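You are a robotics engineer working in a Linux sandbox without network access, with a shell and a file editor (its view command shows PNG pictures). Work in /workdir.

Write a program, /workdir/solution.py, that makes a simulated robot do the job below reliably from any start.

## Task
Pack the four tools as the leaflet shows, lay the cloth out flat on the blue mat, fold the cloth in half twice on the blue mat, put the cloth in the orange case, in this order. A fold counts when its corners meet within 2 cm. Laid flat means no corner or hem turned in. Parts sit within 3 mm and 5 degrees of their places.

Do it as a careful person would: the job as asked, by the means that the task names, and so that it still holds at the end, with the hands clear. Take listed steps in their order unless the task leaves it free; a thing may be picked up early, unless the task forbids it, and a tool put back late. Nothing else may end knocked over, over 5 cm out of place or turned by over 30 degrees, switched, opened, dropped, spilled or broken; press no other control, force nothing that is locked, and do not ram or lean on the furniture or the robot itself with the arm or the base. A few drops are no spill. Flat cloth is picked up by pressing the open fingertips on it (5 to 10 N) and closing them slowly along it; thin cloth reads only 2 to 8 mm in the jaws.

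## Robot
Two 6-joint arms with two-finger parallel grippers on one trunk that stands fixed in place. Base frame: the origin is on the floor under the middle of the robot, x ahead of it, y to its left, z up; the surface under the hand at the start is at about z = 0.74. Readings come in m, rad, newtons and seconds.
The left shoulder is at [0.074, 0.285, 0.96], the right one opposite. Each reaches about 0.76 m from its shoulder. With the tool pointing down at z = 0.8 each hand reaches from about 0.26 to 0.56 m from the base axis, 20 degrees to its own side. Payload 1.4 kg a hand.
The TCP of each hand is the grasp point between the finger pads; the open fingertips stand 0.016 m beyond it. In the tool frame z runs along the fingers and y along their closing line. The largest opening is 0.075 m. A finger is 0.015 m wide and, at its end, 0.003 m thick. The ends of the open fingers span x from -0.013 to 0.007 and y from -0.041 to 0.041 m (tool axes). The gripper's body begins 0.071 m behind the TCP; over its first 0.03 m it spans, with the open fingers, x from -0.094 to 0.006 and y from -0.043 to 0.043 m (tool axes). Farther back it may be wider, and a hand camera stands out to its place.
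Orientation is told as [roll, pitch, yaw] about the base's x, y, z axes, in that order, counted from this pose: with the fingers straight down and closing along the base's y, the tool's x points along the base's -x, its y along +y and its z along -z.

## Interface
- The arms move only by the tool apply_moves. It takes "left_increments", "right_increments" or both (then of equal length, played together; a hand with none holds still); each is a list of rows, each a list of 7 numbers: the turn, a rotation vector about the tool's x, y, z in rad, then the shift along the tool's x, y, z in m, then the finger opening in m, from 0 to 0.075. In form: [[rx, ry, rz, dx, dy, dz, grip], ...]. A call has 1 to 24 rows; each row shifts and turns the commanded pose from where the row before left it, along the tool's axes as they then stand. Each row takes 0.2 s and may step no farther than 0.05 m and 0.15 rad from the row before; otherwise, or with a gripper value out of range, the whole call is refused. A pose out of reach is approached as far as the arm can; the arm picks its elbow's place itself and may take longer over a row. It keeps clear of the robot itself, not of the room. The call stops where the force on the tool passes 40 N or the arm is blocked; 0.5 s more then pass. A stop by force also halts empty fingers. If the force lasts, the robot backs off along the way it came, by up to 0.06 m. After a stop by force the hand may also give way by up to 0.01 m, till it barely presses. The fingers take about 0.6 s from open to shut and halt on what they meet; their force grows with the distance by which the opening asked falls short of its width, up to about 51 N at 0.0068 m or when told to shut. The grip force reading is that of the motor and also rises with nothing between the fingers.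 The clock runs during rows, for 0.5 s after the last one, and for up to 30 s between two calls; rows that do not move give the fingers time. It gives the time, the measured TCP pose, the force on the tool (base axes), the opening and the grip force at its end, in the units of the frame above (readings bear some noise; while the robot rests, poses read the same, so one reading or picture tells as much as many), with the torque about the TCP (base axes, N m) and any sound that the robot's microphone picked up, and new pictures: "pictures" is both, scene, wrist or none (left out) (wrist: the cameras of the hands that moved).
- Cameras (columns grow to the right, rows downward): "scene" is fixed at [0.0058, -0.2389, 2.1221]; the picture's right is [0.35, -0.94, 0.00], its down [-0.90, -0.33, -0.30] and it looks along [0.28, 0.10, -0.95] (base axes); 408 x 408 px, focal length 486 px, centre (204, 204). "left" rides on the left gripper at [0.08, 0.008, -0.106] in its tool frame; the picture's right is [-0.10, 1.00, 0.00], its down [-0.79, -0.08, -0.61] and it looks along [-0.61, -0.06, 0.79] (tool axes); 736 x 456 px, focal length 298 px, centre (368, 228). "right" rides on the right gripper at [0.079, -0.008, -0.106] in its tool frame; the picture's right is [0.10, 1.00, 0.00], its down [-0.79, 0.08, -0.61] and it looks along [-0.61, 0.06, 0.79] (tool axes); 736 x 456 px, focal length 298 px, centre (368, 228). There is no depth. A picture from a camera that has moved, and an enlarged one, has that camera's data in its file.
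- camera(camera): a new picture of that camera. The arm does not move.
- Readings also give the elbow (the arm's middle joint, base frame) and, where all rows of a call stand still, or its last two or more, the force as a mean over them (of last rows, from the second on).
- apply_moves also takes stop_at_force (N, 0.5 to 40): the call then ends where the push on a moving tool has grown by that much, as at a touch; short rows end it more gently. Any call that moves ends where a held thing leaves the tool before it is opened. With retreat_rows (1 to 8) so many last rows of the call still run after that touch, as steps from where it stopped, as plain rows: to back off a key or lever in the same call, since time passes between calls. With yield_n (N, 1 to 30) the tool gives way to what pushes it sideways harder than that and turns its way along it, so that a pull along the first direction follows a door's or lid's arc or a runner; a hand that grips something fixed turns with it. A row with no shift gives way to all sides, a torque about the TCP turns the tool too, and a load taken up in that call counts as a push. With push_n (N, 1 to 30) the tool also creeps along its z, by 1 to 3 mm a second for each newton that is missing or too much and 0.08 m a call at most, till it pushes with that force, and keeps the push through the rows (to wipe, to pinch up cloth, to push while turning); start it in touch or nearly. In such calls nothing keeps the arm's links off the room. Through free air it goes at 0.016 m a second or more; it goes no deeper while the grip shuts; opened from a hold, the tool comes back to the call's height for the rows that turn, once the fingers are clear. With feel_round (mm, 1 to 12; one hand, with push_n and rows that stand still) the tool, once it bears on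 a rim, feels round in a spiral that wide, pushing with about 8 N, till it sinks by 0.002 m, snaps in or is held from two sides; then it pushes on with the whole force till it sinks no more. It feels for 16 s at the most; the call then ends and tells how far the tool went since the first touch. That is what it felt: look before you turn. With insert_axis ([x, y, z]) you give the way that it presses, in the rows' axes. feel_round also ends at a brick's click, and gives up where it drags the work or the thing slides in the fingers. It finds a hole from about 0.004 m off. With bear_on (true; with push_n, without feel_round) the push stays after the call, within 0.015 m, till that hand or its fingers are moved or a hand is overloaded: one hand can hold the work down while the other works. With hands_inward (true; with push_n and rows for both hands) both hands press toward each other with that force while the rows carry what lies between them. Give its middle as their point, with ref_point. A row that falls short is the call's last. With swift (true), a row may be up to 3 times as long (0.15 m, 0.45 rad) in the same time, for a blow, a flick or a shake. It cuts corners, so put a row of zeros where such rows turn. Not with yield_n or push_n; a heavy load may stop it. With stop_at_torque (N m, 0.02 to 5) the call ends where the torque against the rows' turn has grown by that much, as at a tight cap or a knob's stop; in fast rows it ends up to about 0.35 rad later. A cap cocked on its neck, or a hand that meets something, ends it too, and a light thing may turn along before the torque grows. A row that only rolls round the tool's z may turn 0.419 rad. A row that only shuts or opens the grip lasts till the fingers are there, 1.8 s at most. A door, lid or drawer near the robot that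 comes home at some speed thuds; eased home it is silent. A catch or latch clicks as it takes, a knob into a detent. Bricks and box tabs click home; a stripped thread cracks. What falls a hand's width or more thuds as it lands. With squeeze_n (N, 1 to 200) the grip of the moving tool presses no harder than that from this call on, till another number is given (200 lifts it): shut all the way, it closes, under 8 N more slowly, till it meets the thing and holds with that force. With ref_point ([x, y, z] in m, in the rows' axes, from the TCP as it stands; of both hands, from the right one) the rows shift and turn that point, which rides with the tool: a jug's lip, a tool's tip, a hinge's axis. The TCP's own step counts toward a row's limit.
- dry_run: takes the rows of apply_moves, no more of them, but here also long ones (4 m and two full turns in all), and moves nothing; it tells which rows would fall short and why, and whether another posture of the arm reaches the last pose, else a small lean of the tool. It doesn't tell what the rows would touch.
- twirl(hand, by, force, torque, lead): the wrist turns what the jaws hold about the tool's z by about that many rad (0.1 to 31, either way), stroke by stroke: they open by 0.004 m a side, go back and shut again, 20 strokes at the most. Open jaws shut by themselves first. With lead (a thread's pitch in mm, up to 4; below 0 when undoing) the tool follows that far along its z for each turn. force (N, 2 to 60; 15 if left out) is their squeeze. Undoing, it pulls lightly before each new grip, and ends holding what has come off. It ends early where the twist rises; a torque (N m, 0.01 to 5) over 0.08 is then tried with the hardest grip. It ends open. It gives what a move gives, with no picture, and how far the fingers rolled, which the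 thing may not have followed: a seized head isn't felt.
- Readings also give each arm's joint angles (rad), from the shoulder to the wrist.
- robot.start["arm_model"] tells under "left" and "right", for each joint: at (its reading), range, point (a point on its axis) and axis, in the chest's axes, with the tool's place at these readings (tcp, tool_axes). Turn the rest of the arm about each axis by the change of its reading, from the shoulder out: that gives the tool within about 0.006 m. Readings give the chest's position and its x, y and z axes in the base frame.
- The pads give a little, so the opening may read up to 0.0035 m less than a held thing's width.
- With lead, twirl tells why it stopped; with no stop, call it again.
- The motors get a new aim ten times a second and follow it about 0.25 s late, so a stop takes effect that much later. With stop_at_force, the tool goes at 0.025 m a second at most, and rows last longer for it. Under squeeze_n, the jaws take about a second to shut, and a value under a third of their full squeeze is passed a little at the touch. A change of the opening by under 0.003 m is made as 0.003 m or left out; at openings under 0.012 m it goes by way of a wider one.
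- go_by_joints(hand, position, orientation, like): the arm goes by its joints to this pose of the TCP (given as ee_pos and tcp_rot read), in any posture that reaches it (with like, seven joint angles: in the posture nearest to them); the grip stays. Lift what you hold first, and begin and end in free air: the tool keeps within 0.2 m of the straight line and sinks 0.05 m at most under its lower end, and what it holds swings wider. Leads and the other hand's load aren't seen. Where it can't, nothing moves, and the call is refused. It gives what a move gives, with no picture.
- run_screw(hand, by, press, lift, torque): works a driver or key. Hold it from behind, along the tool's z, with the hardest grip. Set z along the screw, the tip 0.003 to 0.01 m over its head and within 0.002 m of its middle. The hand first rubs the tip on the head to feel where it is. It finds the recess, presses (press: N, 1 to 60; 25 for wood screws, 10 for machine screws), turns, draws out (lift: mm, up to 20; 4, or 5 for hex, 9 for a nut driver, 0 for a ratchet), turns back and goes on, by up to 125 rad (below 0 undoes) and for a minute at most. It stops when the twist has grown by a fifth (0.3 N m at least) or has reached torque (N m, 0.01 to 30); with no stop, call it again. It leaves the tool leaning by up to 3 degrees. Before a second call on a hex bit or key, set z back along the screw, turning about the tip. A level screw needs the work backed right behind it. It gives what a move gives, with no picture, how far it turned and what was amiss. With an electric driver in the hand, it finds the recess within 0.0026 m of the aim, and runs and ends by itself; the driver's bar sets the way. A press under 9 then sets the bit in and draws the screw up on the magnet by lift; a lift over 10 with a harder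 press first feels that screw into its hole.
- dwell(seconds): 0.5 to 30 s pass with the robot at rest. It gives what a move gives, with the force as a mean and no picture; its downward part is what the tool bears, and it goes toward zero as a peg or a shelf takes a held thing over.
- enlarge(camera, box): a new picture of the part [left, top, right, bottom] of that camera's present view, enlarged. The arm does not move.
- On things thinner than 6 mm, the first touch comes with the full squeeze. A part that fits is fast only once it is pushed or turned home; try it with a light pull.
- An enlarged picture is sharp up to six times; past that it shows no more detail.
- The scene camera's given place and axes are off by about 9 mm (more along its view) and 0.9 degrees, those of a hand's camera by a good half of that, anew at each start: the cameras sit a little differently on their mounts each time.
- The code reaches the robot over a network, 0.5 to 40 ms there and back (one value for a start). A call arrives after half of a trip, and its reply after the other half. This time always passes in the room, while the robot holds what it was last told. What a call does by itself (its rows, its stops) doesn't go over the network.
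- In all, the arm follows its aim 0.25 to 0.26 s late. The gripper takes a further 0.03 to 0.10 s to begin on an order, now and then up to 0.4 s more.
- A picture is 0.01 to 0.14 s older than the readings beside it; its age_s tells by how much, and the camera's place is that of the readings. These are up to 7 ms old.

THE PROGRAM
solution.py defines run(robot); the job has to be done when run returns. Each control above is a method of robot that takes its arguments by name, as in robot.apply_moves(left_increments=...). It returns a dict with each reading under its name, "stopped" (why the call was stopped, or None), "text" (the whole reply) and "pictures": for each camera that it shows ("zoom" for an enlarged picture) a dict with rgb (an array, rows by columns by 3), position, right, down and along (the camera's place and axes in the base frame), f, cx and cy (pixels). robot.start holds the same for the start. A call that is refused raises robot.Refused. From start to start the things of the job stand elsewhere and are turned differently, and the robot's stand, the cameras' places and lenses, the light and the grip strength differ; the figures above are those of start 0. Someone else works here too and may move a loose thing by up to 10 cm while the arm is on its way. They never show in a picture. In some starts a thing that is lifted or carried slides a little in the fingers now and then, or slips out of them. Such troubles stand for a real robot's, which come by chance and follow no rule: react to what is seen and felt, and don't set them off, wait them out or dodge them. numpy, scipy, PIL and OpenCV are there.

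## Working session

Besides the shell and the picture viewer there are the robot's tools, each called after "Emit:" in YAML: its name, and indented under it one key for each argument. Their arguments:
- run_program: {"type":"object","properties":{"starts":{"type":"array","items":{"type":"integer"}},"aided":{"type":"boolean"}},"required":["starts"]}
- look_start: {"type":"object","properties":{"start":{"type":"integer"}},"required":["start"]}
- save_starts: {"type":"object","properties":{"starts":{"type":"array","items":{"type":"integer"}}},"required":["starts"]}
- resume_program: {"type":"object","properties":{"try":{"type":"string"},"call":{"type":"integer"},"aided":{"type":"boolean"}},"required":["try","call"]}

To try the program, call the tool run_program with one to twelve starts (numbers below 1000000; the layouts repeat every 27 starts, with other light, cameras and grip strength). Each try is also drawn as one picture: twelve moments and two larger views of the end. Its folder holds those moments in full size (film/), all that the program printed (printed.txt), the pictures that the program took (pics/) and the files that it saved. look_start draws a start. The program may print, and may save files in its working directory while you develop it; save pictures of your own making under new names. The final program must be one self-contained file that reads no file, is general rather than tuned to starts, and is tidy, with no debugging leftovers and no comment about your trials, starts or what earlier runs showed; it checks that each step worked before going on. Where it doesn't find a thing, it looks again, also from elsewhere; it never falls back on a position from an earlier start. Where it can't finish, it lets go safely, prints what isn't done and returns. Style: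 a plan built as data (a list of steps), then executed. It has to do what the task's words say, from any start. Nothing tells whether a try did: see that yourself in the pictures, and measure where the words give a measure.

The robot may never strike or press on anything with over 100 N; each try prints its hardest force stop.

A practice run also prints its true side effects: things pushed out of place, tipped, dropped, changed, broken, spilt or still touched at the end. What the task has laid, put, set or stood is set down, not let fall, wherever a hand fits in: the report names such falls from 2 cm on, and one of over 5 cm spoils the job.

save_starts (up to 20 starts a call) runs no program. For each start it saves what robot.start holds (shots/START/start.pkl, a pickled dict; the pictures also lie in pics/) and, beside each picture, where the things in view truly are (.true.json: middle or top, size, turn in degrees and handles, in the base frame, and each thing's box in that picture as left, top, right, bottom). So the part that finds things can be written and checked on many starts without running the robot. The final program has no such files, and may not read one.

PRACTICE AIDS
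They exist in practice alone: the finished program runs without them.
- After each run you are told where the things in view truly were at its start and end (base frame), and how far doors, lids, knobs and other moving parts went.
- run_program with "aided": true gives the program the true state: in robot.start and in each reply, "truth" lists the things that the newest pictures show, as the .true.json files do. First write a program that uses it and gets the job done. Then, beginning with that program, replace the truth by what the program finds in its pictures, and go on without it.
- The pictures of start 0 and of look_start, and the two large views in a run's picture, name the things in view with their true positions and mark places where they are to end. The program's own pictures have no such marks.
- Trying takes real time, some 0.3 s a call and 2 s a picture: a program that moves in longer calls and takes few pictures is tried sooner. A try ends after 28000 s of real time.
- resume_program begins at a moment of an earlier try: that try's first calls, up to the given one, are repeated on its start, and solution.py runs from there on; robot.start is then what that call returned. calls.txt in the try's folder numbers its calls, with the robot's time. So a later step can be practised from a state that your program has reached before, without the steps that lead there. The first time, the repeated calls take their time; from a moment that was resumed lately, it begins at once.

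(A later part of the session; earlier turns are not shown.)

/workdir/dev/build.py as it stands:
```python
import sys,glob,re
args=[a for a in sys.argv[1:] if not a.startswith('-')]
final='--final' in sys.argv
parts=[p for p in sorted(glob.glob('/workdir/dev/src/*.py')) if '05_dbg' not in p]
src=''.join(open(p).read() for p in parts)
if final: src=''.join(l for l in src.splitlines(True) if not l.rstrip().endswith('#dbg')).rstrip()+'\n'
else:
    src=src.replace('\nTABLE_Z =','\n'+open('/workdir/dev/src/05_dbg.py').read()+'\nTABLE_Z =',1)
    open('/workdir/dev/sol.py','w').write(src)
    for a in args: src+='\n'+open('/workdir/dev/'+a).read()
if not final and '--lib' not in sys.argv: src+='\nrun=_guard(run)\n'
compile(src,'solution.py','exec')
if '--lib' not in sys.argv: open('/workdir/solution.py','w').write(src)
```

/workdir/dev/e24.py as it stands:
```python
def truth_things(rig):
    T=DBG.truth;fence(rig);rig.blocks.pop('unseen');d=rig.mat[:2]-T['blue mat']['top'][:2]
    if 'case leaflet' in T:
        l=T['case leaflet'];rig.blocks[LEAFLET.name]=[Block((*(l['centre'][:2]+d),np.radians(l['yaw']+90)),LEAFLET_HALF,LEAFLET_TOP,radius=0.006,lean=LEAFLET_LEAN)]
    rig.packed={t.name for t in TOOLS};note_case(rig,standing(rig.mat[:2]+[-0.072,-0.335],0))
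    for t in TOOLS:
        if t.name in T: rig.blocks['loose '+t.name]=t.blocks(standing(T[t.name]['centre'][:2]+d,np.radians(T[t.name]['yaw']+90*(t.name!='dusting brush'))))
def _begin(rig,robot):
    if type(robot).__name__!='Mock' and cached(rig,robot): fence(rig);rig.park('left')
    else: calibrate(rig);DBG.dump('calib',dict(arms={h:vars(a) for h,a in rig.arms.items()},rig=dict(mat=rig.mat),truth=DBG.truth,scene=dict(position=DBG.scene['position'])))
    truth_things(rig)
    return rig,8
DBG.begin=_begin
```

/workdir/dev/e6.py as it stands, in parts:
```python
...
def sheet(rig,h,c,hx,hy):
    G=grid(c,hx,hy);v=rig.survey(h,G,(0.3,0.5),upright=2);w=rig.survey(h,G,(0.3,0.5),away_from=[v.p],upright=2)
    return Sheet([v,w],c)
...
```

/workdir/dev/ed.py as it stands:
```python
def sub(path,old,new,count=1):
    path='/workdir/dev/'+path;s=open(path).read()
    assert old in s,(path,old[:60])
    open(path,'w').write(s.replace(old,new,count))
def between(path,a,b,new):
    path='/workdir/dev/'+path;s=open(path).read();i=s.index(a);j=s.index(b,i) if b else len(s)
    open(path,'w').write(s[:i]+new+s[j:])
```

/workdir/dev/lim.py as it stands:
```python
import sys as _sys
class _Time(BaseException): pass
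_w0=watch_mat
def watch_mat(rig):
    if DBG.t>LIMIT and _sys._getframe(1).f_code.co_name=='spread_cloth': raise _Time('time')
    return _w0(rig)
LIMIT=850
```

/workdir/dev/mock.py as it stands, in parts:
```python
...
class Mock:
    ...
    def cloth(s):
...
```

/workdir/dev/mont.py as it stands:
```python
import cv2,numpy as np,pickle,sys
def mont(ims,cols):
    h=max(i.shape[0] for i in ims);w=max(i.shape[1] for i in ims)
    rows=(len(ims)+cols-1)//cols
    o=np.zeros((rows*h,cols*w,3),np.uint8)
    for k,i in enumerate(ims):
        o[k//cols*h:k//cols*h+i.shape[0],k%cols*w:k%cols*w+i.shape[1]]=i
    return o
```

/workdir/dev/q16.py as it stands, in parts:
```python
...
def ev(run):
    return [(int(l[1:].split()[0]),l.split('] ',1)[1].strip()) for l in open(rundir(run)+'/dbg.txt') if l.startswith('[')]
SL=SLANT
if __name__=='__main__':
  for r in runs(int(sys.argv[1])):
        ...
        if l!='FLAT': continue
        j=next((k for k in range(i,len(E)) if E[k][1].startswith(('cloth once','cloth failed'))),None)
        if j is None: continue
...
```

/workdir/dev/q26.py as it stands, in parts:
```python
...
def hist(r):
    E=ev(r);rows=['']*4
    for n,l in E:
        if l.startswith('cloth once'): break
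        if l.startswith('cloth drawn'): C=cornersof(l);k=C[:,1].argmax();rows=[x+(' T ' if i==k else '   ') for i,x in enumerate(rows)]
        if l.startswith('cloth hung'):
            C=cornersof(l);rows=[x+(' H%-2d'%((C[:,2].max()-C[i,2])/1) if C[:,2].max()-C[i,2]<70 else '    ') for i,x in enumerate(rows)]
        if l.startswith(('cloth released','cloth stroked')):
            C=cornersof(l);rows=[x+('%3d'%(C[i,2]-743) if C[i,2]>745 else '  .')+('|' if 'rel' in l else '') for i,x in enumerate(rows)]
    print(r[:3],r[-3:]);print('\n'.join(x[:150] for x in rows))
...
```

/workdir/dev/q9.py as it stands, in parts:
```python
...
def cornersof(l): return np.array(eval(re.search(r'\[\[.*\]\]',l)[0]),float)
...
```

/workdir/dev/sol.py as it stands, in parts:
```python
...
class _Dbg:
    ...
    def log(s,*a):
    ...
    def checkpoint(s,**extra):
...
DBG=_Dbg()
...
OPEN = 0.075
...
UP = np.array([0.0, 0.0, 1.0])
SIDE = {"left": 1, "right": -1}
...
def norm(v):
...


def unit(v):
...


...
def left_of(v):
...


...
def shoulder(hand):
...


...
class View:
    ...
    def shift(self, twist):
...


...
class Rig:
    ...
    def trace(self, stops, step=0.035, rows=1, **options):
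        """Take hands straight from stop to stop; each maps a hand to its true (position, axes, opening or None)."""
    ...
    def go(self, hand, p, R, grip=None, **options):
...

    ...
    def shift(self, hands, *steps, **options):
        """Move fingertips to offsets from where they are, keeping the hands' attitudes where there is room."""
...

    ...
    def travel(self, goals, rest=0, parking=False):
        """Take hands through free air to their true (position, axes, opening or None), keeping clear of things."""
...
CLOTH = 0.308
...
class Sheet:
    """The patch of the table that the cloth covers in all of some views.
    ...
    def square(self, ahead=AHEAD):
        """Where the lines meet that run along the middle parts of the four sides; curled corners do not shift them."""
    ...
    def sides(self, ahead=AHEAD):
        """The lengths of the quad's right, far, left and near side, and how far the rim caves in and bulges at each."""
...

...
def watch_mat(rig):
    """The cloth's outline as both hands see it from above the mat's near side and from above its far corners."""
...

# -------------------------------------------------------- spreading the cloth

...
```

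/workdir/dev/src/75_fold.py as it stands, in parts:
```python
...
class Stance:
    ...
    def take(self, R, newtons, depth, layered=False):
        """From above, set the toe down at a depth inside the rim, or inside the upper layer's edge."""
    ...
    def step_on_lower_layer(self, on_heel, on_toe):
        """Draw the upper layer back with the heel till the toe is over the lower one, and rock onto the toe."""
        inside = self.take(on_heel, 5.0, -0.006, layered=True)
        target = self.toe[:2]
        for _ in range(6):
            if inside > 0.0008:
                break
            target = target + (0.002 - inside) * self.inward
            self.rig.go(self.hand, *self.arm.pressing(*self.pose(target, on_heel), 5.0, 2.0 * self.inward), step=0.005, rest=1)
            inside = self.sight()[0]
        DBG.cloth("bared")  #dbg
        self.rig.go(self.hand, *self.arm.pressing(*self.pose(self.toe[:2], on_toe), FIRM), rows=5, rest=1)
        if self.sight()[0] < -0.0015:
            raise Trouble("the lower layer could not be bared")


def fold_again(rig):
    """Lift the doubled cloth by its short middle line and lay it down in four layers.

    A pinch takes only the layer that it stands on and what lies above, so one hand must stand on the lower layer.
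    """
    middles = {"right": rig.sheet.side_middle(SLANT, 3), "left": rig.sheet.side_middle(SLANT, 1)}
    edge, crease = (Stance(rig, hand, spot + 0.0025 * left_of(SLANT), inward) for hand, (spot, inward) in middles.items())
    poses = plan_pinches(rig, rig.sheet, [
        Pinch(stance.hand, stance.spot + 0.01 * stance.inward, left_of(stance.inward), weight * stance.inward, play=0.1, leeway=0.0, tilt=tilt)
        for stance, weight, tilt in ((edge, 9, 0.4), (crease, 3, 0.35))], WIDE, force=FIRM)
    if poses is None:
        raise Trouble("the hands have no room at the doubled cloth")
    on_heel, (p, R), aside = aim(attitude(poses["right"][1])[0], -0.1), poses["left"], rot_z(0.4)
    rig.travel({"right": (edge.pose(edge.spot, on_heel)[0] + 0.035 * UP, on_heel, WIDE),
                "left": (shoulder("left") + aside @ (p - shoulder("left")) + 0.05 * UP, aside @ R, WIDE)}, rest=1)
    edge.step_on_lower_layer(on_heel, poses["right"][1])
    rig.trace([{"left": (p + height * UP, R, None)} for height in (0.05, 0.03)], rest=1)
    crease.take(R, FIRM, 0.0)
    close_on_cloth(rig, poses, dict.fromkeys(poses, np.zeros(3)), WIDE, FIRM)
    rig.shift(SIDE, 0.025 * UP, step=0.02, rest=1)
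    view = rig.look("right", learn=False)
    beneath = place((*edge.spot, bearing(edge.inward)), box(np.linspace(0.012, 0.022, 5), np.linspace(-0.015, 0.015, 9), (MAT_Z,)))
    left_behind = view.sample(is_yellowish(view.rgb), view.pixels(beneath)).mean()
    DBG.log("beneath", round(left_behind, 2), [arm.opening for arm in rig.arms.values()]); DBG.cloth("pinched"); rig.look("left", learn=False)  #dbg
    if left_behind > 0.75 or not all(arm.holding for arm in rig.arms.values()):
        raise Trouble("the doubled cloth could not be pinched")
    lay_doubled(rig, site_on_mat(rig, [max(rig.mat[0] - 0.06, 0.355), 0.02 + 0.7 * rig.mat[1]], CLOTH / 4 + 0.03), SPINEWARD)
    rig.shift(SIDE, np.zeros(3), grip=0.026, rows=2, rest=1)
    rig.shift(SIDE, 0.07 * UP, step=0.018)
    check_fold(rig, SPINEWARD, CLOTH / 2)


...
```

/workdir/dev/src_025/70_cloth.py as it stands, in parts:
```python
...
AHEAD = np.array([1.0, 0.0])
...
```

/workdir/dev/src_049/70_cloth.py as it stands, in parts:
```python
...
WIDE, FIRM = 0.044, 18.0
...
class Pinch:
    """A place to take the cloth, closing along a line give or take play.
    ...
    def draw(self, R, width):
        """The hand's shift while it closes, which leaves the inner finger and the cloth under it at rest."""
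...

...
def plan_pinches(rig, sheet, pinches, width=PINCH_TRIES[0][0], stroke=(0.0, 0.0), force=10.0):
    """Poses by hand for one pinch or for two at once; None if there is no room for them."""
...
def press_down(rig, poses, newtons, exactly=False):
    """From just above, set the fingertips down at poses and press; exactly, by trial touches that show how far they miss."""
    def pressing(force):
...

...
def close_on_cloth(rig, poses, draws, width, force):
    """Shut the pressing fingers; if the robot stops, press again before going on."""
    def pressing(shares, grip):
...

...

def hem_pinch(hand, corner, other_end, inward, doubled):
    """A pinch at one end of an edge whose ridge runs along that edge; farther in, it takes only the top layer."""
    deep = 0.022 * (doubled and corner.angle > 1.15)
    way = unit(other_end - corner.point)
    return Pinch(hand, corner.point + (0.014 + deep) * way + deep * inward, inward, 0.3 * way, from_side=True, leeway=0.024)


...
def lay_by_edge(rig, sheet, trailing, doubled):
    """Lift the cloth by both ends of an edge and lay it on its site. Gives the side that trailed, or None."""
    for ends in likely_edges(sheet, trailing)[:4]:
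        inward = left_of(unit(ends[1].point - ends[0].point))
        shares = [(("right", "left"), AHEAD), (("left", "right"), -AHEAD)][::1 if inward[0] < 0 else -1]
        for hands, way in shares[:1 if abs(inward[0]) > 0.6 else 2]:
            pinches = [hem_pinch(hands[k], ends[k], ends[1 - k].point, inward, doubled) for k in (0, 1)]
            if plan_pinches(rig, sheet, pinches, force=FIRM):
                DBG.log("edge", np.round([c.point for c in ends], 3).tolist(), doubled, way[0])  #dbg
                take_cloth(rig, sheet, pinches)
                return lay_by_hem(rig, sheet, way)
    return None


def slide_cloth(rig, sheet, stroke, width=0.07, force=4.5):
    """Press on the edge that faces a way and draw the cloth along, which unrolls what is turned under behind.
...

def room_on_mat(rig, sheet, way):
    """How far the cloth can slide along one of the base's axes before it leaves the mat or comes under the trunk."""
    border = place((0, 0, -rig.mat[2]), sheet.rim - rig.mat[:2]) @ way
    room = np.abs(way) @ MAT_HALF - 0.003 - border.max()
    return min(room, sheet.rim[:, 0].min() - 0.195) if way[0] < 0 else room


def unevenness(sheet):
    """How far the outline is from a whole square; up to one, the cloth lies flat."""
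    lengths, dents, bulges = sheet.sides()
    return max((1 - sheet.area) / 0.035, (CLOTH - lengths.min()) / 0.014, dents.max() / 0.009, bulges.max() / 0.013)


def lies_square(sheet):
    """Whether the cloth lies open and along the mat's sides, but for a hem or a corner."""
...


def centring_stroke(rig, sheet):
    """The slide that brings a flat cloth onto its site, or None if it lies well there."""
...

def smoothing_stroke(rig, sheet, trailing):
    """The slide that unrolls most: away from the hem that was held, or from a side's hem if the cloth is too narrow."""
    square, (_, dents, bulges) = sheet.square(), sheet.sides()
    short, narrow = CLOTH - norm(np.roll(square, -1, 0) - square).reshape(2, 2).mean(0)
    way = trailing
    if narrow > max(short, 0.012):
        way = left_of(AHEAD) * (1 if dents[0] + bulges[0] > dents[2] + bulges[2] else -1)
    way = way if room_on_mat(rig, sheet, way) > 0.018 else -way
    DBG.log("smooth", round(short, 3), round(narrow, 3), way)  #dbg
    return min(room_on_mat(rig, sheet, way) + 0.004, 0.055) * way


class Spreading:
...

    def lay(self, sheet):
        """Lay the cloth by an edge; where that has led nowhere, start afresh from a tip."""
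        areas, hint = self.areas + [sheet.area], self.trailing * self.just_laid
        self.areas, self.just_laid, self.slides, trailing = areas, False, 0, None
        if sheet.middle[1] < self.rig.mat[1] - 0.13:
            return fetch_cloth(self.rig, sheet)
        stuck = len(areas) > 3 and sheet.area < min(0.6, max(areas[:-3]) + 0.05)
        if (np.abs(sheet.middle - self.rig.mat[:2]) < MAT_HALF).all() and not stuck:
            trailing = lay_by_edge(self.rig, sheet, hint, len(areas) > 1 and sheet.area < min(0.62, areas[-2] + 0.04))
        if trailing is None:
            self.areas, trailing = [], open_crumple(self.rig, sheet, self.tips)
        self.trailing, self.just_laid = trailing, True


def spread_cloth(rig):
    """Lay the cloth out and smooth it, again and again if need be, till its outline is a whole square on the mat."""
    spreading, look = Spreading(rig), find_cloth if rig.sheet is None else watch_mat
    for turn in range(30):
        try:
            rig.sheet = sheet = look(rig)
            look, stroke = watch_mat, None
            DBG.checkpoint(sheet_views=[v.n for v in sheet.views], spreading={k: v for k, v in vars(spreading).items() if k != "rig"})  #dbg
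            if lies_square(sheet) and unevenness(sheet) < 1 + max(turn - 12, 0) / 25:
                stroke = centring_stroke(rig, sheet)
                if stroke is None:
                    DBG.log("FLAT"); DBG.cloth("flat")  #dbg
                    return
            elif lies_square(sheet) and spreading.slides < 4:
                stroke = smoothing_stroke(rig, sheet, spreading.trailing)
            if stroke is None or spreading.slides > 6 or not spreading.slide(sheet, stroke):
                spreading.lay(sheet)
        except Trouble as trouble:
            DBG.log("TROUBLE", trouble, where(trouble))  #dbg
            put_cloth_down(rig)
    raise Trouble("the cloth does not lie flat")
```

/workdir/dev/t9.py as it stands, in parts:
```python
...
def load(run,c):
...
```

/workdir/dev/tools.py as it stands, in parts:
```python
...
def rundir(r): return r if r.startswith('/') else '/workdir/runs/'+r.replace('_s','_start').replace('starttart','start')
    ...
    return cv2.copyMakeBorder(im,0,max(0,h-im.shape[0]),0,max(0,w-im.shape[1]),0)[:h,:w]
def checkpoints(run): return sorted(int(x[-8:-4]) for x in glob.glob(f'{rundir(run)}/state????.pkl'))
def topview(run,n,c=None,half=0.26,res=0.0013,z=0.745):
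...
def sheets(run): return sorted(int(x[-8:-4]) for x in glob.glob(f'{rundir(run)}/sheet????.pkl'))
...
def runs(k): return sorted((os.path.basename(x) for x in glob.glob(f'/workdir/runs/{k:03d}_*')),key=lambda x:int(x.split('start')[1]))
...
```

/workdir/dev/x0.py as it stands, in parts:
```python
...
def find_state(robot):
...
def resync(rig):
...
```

```bash
cd /workdir/dev; cat > q31.py <<'E'
from q16 import *
from tools import *
import pickle,sol as S
def sheet_at(r,n):
    d=pickle.load(open(f'{rundir(r)}/sheet{n:04d}.pkl','rb'));s=S.Sheet.__new__(S.Sheet);s.rim=d['rim'];return s
def story(r):
    E=ev(r);o=[];sh=sheets(r)
    for n,l in E:
        if l.startswith('cloth once'): break
        if l.startswith(('cloth released','cloth stroked','cloth ironed')): C=cornersof(l);op=float(l.split()[-2])
        if l.startswith('edge'): o.append('\n   LAY')
        if l.startswith('apex'): o.append('\n   OPEN')
        if l.startswith('slide'): o.append('\n     slide'+l.split(']')[0][5:].replace('0.','.').replace(' ','')+']')
        if l.startswith('iron'): o.append('\n     '+l[:40])
        if l.startswith('checkpoint') and 'spreading' in l and o:
            s=sheet_at(r,max(k for k in sh if k<=n));a=cv2.contourArea((s.rim*1000).astype(np.float32))/308**2
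            try:
                q=s.square();L=S.norm(np.roll(q,-1,0)-q);b=[S.norm(s.rim-c).min() for c in q]
                o.append(' a%.2f'%a+(' L%s b%s'%((L*1000).round().astype(int),(np.array(b)*1000).round().astype(int)) if a>0.8 else ''))
            except Exception as e: o.append(' a%.2f'%a)
    print(r[:3],r[-3:],''.join(o))
if __name__=='__main__':
  for k in sys.argv[1:]:
    for r in (runs(int(k)) if k.isdigit() else [k]): story(r)
E
python q31.py 049_start{201,204,207,208,210,211} 2>&1 | cut -c1-150
```

```text
/workdir/dev/sol.py:1782: RankWarning: Polyfit may be poorly conditioned
  slope, offset = np.polyfit(run, depth, 1, w=weights)
/workdir/dev/sol.py:1782: RankWarning: Polyfit may be poorly conditioned
  slope, offset = np.polyfit(run, depth, 1, w=weights)
/workdir/dev/sol.py:1782: RankWarning: Polyfit may be poorly conditioned
  slope, offset = np.polyfit(run, depth, 1, w=weights)
049 201 
   OPEN a0.63
   LAY a0.80
     slide[.043.] a0.84 L[269 308 270 291] b[ 1  2 11  9]
     slide[-.055-.] a0.85 L[286 309 256 295] b[1 5 7 7]
     slide[-.03-.] a0.84 L[296 306 228 311] b[10  5  7  4]
   LAY a0.88 L[280 309 294 306] b[ 6  2 12 25]
     slide[-.055-.] a0.98 L[308 308 302 309] b[ 2  0  4 26]
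     slide[.041.] a0.99 L[309 304 312 305] b[ 1  1  3 22]
     slide[-.03-.] a1.00 L[307 310 313 307] b[ 1  1  3 19]
     slide[.031.] a0.99 L[308 304 310 308] b[ 1  2  0 21]
   LAY a0.92 L[282 312 292 308] b[ 6  1  7 19]
     slide[-.053-.] a0.99 L[310 310 304 309] b[ 1  3  1 25]
     slide[.038.] a1.00 L[310 306 313 306] b[ 1  1  1 22]
     slide[-.032-.] a1.00 L[307 309 312 309] b[ 1  2  3 18]
049 204 
   OPEN a0.80
   LAY a0.91 L[270 304 301 314] b[8 5 8 6]
     slide[-.048-.] a0.92 L[268 301 308 319] b[11  5  6 14]
     slide[.052.] a0.96 L[288 299 317 316] b[17  3  5 11]
     slide[-.031-.] a0.96 L[285 306 305 316] b[14  4  5  7]
     slide[.04.] a1.00 L[305 304 312 316] b[25  3  4  9]
   LAY a0.92 L[294 308 275 313] b[15  1  2  8]
     slide[-.055-.] a0.97 L[299 305 297 315] b[8 5 5 5]
     slide[.036.] a1.01 L[311 307 307 314] b[9 4 4 6]
     slide[-.025-.] a1.01 L[313 310 306 315] b[18  5  5  3]
     slide[.013.] a1.01 L[314 308 308 314] b[13  4  3  6]
049 207 
   OPEN a0.48
   LAY a0.76
   LAY a0.89 L[270 310 285 307] b[4 7 7 9]
     slide[.055.] a0.89 L[279 303 281 303] b[10  4  3  7]
     slide[.043.] a0.89 L[281 307 284 300] b[10  6  4  7]
     slide[-.055-.] a0.89 L[282 309 273 305] b[14  6  5  5]
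     slide[-.055-.] a0.89 L[282 308 283 296] b[8 8 5 6]
   LAY a0.90 L[285 310 290 307] b[11  9  4  7]
     slide[.055.] a0.89 L[287 305 281 298] b[14 16  1  5]
     slide[.043.] a0.90 L[284 303 295 302] b[14 18 15  6]
     slide[-.055-.] a0.96 L[315 306 291 304] b[13 18  4  4]
     slide[-.055-.] a0.97 L[306 305 305 305] b[12 13  5  5]
   LAY a0.86 L[282 296 287 296] b[ 8 19 15 11]
     slide[.055.] a0.96 L[299 294 323 302] b[ 3 10 12 21]
     slide[.048.] a0.97 L[311 299 319 293] b[ 2 11 14  7]
     slide[-..055] a0.99 L[292 315 318 313] b[ 6  5 24 12]
     slide[-.055-.] a1.00 L[310 306 316 313] b[19  8 12  8]
   LAY a0.86 L[265 310 270 314] b[13  5 22  8]
     slide[-.025-.] a0.90 L[274 309 286 315] b[15  5 22  6]
     slide[.055.] a0.90 L[273 289 313 318] b[ 3  4 15 10]
     slide[.055.]
049 208 
   OPEN a0.32
   LAY a0.41
   LAY a0.71
   LAY a0.90 L[292 305 276 304] b[1 6 8 1]
     slide[.03.] a0.94 L[301 303 292 305] b[1 5 6 1]
     slide[-.052-.] a0.95 L[303 305 288 306] b[3 5 8 1]
     slide[.045.] a0.95 L[317 304 279 308] b[8 3 5 0]
     slide[-.037-.] a0.97 L[313 309 291 306] b[6 5 8 2]
   LAY a0.89 L[274 311 274 313] b[ 3  4 10  0]
     slide[.03.] a0.94 L[295 306 290 308] b[3 4 7 4]
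     slide[-.055-.] a0.94 L[284 311 300 309] b[ 7  5 10  3]
     slide[.048.] a0.99 L[306 305 309 307] b[6 3 5 3]
049 210 
   OPEN a0.83 L[278 287 264 311] b[ 6 11 32  3]
     slide[.055.] a0.85 L[294 292 262 311] b[ 5 10 35  5]
     slide[.05.] a0.82 L[294 292 253 309] b[ 3 10 37  7]
     slide[-.055-.] a0.89 L[305 297 279 311] b[ 5 12 35  5]
     slide[-.055-.] a0.93 L[312 295 299 315] b[ 3 10 44 11]
   LAY a0.90 L[283 305 278 315] b[2 5 8 3]
     slide[.055.] a1.00 L[312 301 313 307] b[2 3 3 3]
049 211 
   OPEN a0.27
   LAY a0.29
   LAY a0.48
   LAY a0.80
     slide[.025.] a0.84 L[324 300 266 269] b[ 4 15  9  7]
     slide[.-.055] a0.88 L[314 319 260 284] b[13 11 11  5]
     slide[-.055-.] a0.90 L[335 310 273 287] b[16  7 11 19]
     slide[.048.] a0.93 L[327 302 286 292] b[11  5  6 11]
   LAY a0.89 L[284 311 271 306] b[6 1 2 8]
     slide[-.055-.] a1.00 L[315 310 307 304] b[6 4 5 1]
```

```bash
cd /workdir/dev; cp -r src src_055; python - <<'E'
from ed import *
f='src/75_fold.py'
sub(f,'''    rig.trace([{"left": (p + height * UP, R, None)} for height in (0.05, 0.03)], rest=1)
    crease.take(R, FIRM, 0.0)
    close_on_cloth(rig, poses, dict.fromkeys(poses, np.zeros(3)), WIDE, FIRM)
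    rig.shift(SIDE, 0.025 * UP, step=0.02, rest=1)
''','''    rig.go("left", p + 0.05 * UP, R)
    for depth in (0.0025, 0.005, 0.008):
        rig.go("left", p + 0.03 * UP, R, WIDE, rest=1)
        crease.take(R, FIRM, depth)
        close_on_cloth(rig, poses, dict.fromkeys(poses, np.zeros(3)), WIDE, FIRM)
        rig.shift(poses, 0.025 * UP, step=0.02, rest=1)
        poses = {"left": (p, R)}
        if rig.arms["left"].holding:
            break
''')
sub(f,'((edge, 9, 0.4), (crease, 3, 0.35))','((edge, 9, 0.5), (crease, 3, 0.25))')
sub(f,'-0.006, layered=True','-0.0055, layered=True')
sub(f,'left_behind > 0.75','left_behind > 0.85')
f='src/70_cloth.py'
sub(f,'''def hem_pinch(hand, corner, other_end, inward, doubled):
    """A pinch at one end of an edge whose ridge runs along that edge; farther in, it takes only the top layer."""
    deep = 0.022 * (doubled and corner.angle > 1.15)
    way = unit(other_end - corner.point)
    return Pinch(hand, corner.point + (0.014 + deep) * way + deep * inward, inward, 0.3 * way, from_side=True, leeway=0.024)
''','''def hem_pinch(hand, corner, other_end, inward, doubled, clear=False):
    """A pinch at one end of an edge whose ridge runs along that edge.

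    Farther in, it takes only the top layer of a doubled cloth; clear of the corner, it does not curl that.
    """
    deep = 0.022 * (doubled and corner.angle > 1.15)
    way = unit(other_end - corner.point)
    spot = corner.point + (0.042 if clear and corner.flaw < 1.5 else 0.014 + deep) * way + deep * inward
    return Pinch(hand, spot, inward, 0.3 * way, from_side=True, leeway=0.024)
''')
sub(f,'hem_pinch(hands[k], ends[k], ends[1 - k].point, inward, doubled) for','hem_pinch(hands[k], ends[k], ends[1 - k].point, inward, doubled, sheet.area > 0.6) for')
sub(f,'''def room_on_mat(''','''def iron_corner(rig, sheet, corner, width=0.07, force=6.0):
    """Pin the cloth with one finger while the other strokes outward over a corner."""
    inward = unit(sheet.middle - corner)
    for hand in sorted(SIDE, key=lambda hand: norm(corner - shoulder(hand)[:2])):
        pinch = Pinch(hand, corner - 0.034 * inward, inward, from_side=True, leeway=0.0)
        poses = plan_pinches(rig, sheet, [pinch], width, force=force)
        DBG.log("iron", np.round(corner, 3), hand, poses is not None)  #dbg
        if poses is not None:
            p, R = poses[hand]
            start = p + 0.85 * pinch.draw(R, width)
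            rig.travel({hand: (start + 0.035 * UP, R, 0.15 * width)})
            press_down(rig, {hand: (start, R)}, force)
            rig.go(hand, *rig.arms[hand].pressing(p, R, force, -2.0 * inward), width, rows=8, rest=2)
            rig.shift([hand], 0.06 * UP, step=0.025)
            DBG.cloth("ironed")  #dbg
            return


def room_on_mat(''')
sub(f,'''    return max((1 - sheet.area) / 0.035, (CLOTH - lengths.min()) / 0.014, dents.max() / 0.009, bulges.max() / 0.013)
''','''    return max((1 - sheet.area) / 0.035, (CLOTH - lengths.min()) / 0.014, dents.max() / 0.009, bulges.max() / 0.013,
               -sheet.depth(sheet.square()).min() / 0.009)


def shortfalls(sheet):
    """How much the cloth's outline is too short and too narrow."""
    square = sheet.square()
    return CLOTH - norm(np.roll(square, -1, 0) - square).reshape(2, 2).mean(0)
''')
between(f,'def smoothing_stroke(','    def lay(self, sheet):','''def smoothing_stroke(rig, sheet, way):
    """The slide that unrolls most: on along a way, or away from a side's hem or from the bluntest corner."""
    square, (_, dents, bulges), (short, narrow) = sheet.square(), sheet.sides(), shortfalls(sheet)
    if narrow > max(short, 0.012):
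        way = left_of(AHEAD) * (1 if dents[0] + bulges[0] > dents[2] + bulges[2] else -1)
    elif short < 0.008:
        way = AHEAD * np.sign(sheet.middle - square[sheet.depth(square).argmin()])
    way = way if room_on_mat(rig, sheet, way) > 0.018 else -way
    DBG.log("smooth", round(short, 3), round(narrow, 3), way)  #dbg
    return min(room_on_mat(rig, sheet, way) + 0.004, 0.055) * way


class Spreading:
    """What has been done to the cloth since it was last a crumple."""

    def __init__(self, rig):
        self.rig, self.tips, self.areas = rig, [], []
        self.trailing = self.way = -AHEAD
        self.just_laid, self.touches = False, []

    def slide(self, sheet, stroke):
        self.just_laid, self.way = False, unit(stroke) if stroke[0] else self.way
        self.touches.append("slide")
        return slide_cloth(self.rig, sheet, stroke)

    def smooth(self, sheet):
        """Slide the cloth and iron its corners by turns: the blunt ones, and those of a hem that has not unrolled."""
        square, hemmed = sheet.square(), shortfalls(sheet)[0] > 0.012
        curled = square[(sheet.depth(square) < -0.007) | hemmed & ((square - sheet.middle) @ self.trailing < 0)]
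        if len(curled) == 0 or "slide" not in self.touches[-1:] or unevenness(sheet) > 4:
            return self.slide(sheet, smoothing_stroke(self.rig, sheet, self.way))
        self.touches.append("iron")
        for corner in curled:
            iron_corner(self.rig, sheet, corner)
        return True

''')
sub(f,'''        self.areas, self.just_laid, self.slides, trailing = areas, False, 0, None''','''        self.areas, self.just_laid, self.touches, trailing = areas, False, [], None''')
sub(f,'''        self.trailing, self.just_laid = trailing, True''','''        self.trailing, self.way, self.just_laid = trailing, trailing, True''')
between(f,'            look, stroke = watch_mat, None','        except Trouble as trouble:','''            look, touches = watch_mat, len(spreading.touches)
            DBG.checkpoint(sheet_views=[v.n for v in sheet.views], spreading={k: v for k, v in vars(spreading).items() if k != "rig"})  #dbg
            if lies_square(sheet) and unevenness(sheet) < 1 + 0.3 * (touches > 3) + max(turn - 14, 0) / 25:
                stroke = centring_stroke(rig, sheet)
                if stroke is None:
                    DBG.log("FLAT"); DBG.cloth("flat")  #dbg
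                    return
                helped = touches < 9 and spreading.slide(sheet, stroke)
            else:
                helped = lies_square(sheet) and touches < (6 if unevenness(sheet) < 3 else 3) and spreading.smooth(sheet)
            if not helped:
                spreading.lay(sheet)
''')
E
sed -n '/^def spread_cloth/,$p' src/70_cloth.py; sed -n 1,42p mock.py | cut -c1-220
```

```text
def spread_cloth(rig):
    """Lay the cloth out and smooth it, again and again if need be, till its outline is a whole square on the mat."""
    spreading, look = Spreading(rig), find_cloth if rig.sheet is None else watch_mat
    for turn in range(30):
        try:
            rig.sheet = sheet = look(rig)
            look, touches = watch_mat, len(spreading.touches)
            DBG.checkpoint(sheet_views=[v.n for v in sheet.views], spreading={k: v for k, v in vars(spreading).items() if k != "rig"})  #dbg
            if lies_square(sheet) and unevenness(sheet) < 1 + 0.3 * (touches > 3) + max(turn - 14, 0) / 25:
                stroke = centring_stroke(rig, sheet)
                if stroke is None:
                    DBG.log("FLAT"); DBG.cloth("flat")  #dbg
                    return
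                helped = touches < 9 and spreading.slide(sheet, stroke)
            else:
                helped = lies_square(sheet) and touches < (6 if unevenness(sheet) < 3 else 3) and spreading.smooth(sheet)
            if not helped:
                spreading.lay(sheet)
        except Trouble as trouble:
            DBG.log("TROUBLE", trouble, where(trouble))  #dbg
            put_cloth_down(rig)
    raise Trouble("the cloth does not lie flat")


"""Kinematic stand-in: perfect tracking, flat-shaded pictures. Only for catching slips in the code."""
import sys,os,pickle,glob,json,runpy,time,copy
import numpy as np,cv2
from scipy.spatial.transform import Rotation
import sol as S
def truths(n):
    T={}
    for f in glob.glob(f'/workdir/shots/{n}/pics/*.true.json'):
        j=json.load(open(f));j=j if isinstance(j,list) else j.get('things',j)
        for x in j: T[x['name']]=x
    m=T['blue mat']['top']
    T.setdefault('case leaflet',dict(name='case leaflet',size=[0.42,0.193,0.265],centre=[m[0]+0.34,m[1],0.87],yaw=-90))
    T.setdefault('service case',dict(name='service case',size=[0,0,0.036],centre=[m[0]-0.035,m[1]-0.335,0.758],yaw=-90))
    return T
class Refused(Exception): pass
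class Mock:
    Refused=Refused
    def __init__(s,n,aided=True):
        s.start=pickle.load(open(f'/workdir/shots/{n}/start.pkl','rb'));s.T=truths(n);s.t=0;s.aided=aided
        s.arm={h:S.Arm(h,s.start) for h in S.SIDE};s.cmd={h:s.arm[h].reading for h in S.SIDE};s.w={h:0.075 for h in S.SIDE};s.extra=None
        if aided: s.start['truth']=list(s.T.values())
    def pose(s,h):
        p,R=s.cmd[h];a=s.arm[h]
        if len(getattr(s,'held',{}))==2 and s.w['left']==s.w['right']==0:
            d=s.cmd[S.OTHER[h]][0]-p;p=p+S.unit(d)*max(S.norm(d)-0.29,0)/2
        q=S.inverse(h,p,R)
        q0=q;f=0
        for _ in range(12):
            tp,tR,pts,ax=a.true_pose(q);tip=tp+0.016*tR[:,2];low=tip[2]-0.006*abs(tR[2,0])
            if f==0 and low>=0.7418: break
            J=np.cross(ax,tip-pts)[:,2];f=f+0.7*(0.742-low)/(J*J/S.STIFFNESS).sum();q=q+0.7*(q0+J/S.STIFFNESS*f-q)
        return S.forward(h,q)[:2]
    def reply(s):
        r=dict(stopped=None,time_s=s.t,text='',pictures={})
        if s.aided: r['truth']=list(s.T.values())
        for h in s.cmd:
            p,R=s.pose(h);q=S.inverse(h,p,R)
            r.update({h+'_ee_pos':list(p),h+'_tcp_rot':list(Rotation.from_matrix(R@S.DOWN).as_euler('xyz')),h+'_contact_force':[0,0,0],h+'_opening':max(s.w[h],s.tool[2] if h=='right' and getattr(s,'tool',0) else 0.002),h
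        return r
    def apply_moves(s,left_increments=None,right_increments=None,**k):
        if left_increments and right_increments: assert len(left_increments)==len(right_increments)
        f=3 if k.get('swift') else 1
```

```bash
cd /workdir/dev; cat > e32.py <<'E'
def run(robot):
    rig,extra=find_state(robot);resync(rig)
    sheet=watch_mat(rig);s=Spreading(rig);DBG.log(unevenness(sheet),shortfalls(sheet))
    for c in sheet.square(): iron_corner(rig,sheet,c)
    for k in range(2): s.smooth(sheet)
E
python build.py x0.py e32.py; python - <<'E'
from tools import *
for r in ('049_start201','049_start210','049_start208','049_start211'): print(r,[ (l.split()[0][1:]) for l in open(rundir(r)+'/dbg.txt') if 'FLAT' in l],checkpoints(r))
E
```

```text
049_start201 ['418'] [203, 251, 270, 281, 292, 303, 322, 333, 344, 355, 366, 385, 396, 407, 418, 437, 475, 482, 515, 560]
049_start210 ['295'] [175, 221, 232, 243, 254, 265, 284, 295, 316, 358]
049_start208 ['408'] [184, 237, 259, 288, 310, 321, 332, 343, 354, 375, 386, 397, 408, 428, 467, 474, 521, 542]
049_start211 ['374'] [183, 231, 250, 272, 293, 304, 315, 326, 337, 363, 374, 396, 428, 435, 486, 508, 519]
```

```bash
cd /workdir/dev; for c in 049_start201:418 049_start210:295 049_start208:408 049_start211:374; do timeout 200 python mock.py $c 2>&1 | tail -2; grep -E "iron|plan|TROUBLE|Error|smooth|tight" /tmp/mock/dbg.txt | grep -v cloth | cut -c1-100 | tr '\n' ';'; echo; done
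```

```text
/runs/049_start201/state0418.pkl
049_start201:418 sim 657 cpu 7
[426 612s 2r] plan [[10.0, -26.0]] 0.0 1.75;[426 612s 2r] iron [ 0.209 -0.11 ] right True;[430 619s 3r] plan [[20.0, 3.0]] 0.0 0.34;[430 619s 3r] iron [ 0.52  -0.106] right True;[434 626s 4r] plan [[-43.0, 13.0]] 0.01 0.05;[434 626s 4r] iron [0.517 0.2  ] left True;[438 634s 4r] plan [[50.0, -17.0]] 0.01 0.09;[438 634s 4r] iron [0.216 0.173] left True;[442 642s 5r] smooth 0.002 0.013 [-0.  1.];[442 642s 5r] plan [[-85.0, 0.0]] 0.0 0.0;[446 651s 6r] smooth 0.002 0.013 [-0.  1.];[446 651s 6r] plan [[-85.0, 0.0]] 0.0 0.0;
/runs/049_start210/state0295.pkl
049_start210:295 sim 492 cpu 7
[303 445s 2r] plan [[135.0, 0.0]] 0.0 0.0;[303 445s 2r] iron [ 0.314 -0.103] right True;[307 452s 2r] plan [[21.0, 27.0]] 0.03 0.56;[307 452s 2r] iron [ 0.626 -0.103] right True;[311 461s 3r] plan [[-45.0, 21.0]] 0.0 0.14;[311 461s 3r] iron [0.624 0.192] left True;[315 469s 3r] plan [[-134.0, 0.0]] 0.0 0.0;[315 469s 3r] iron [0.307 0.204] left True;[319 477s 3r] smooth -0.007 0.007 [ 1. -0.];[319 477s 4r] plan [[-2.0, 33.0], [1.0, 44.0]] 0.0 0.92;[323 486s 5r] smooth -0.007 0.007 [ 1. -0.];[323 486s 6r] plan [[-2.0, 33.0], [1.0, 44.0]] 0.0 0.92;
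/runs/049_start208/state0408.pkl
049_start208:408 sim 676 cpu 7
[416 631s 2r] plan [[-45.0, -7.0]] 0.01 0.02;[416 631s 2r] iron [ 0.252 -0.203] right True;[420 640s 2r] plan [[50.0, 13.0]] 0.01 0.06;[420 640s 2r] iron [ 0.56  -0.201] right True;[424 648s 3r] plan [[-43.0, 7.0]] 0.0 0.01;[424 648s 3r] iron [0.534 0.102] left True;[428 656s 3r] plan [[51.0, -21.0]] 0.0 0.14;[428 656s 3r] iron [0.225 0.096] left True;[432 664s 4r] smooth -0.0 0.005 [-1.  0.];[432 664s 4r] plan [[2.0, -30.0], [-2.0, -21.0]] 0.04 0.46;[436 671s 6r] smooth -0.0 0.005 [-1.  0.];[436 671s 7r] plan [[2.0, -30.0], [-2.0, -21.0]] 0.04 0.46;
/runs/049_start211/state0374.pkl
049_start211:374 sim 638 cpu 8
[382 594s 2r] plan [[-18.0, -27.0]] 0.05 0.67;[382 594s 2r] iron [ 0.196 -0.211] right True;[386 602s 2r] plan [[47.0, 5.0]] 0.0 0.01;[386 602s 2r] iron [ 0.51  -0.213] right True;[390 610s 3r] plan [[-45.0, 3.0]] 0.0 0.0;[390 610s 3r] iron [0.515 0.094] left True;[394 617s 4r] plan [[47.0, -23.0]] 0.01 0.17;[394 617s 4r] iron [0.21 0.09] left True;[398 626s 5r] smooth -0.001 0.003 [1. 0.];[398 626s 5r] plan [[-4.0, 20.0], [-5.0, 21.0]] 0.0 0.27;[402 633s 6r] smooth -0.001 0.003 [1. 0.];[402 633s 7r] plan [[-4.0, 20.0], [-5.0, 21.0]] 0.0 0.27;
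```

```bash
cd /workdir/dev; sed -i 's/^LIMIT=.*/LIMIT=520/' lim.py; python build.py x0.py e24.py lim.py
```

```text
(no output)
```

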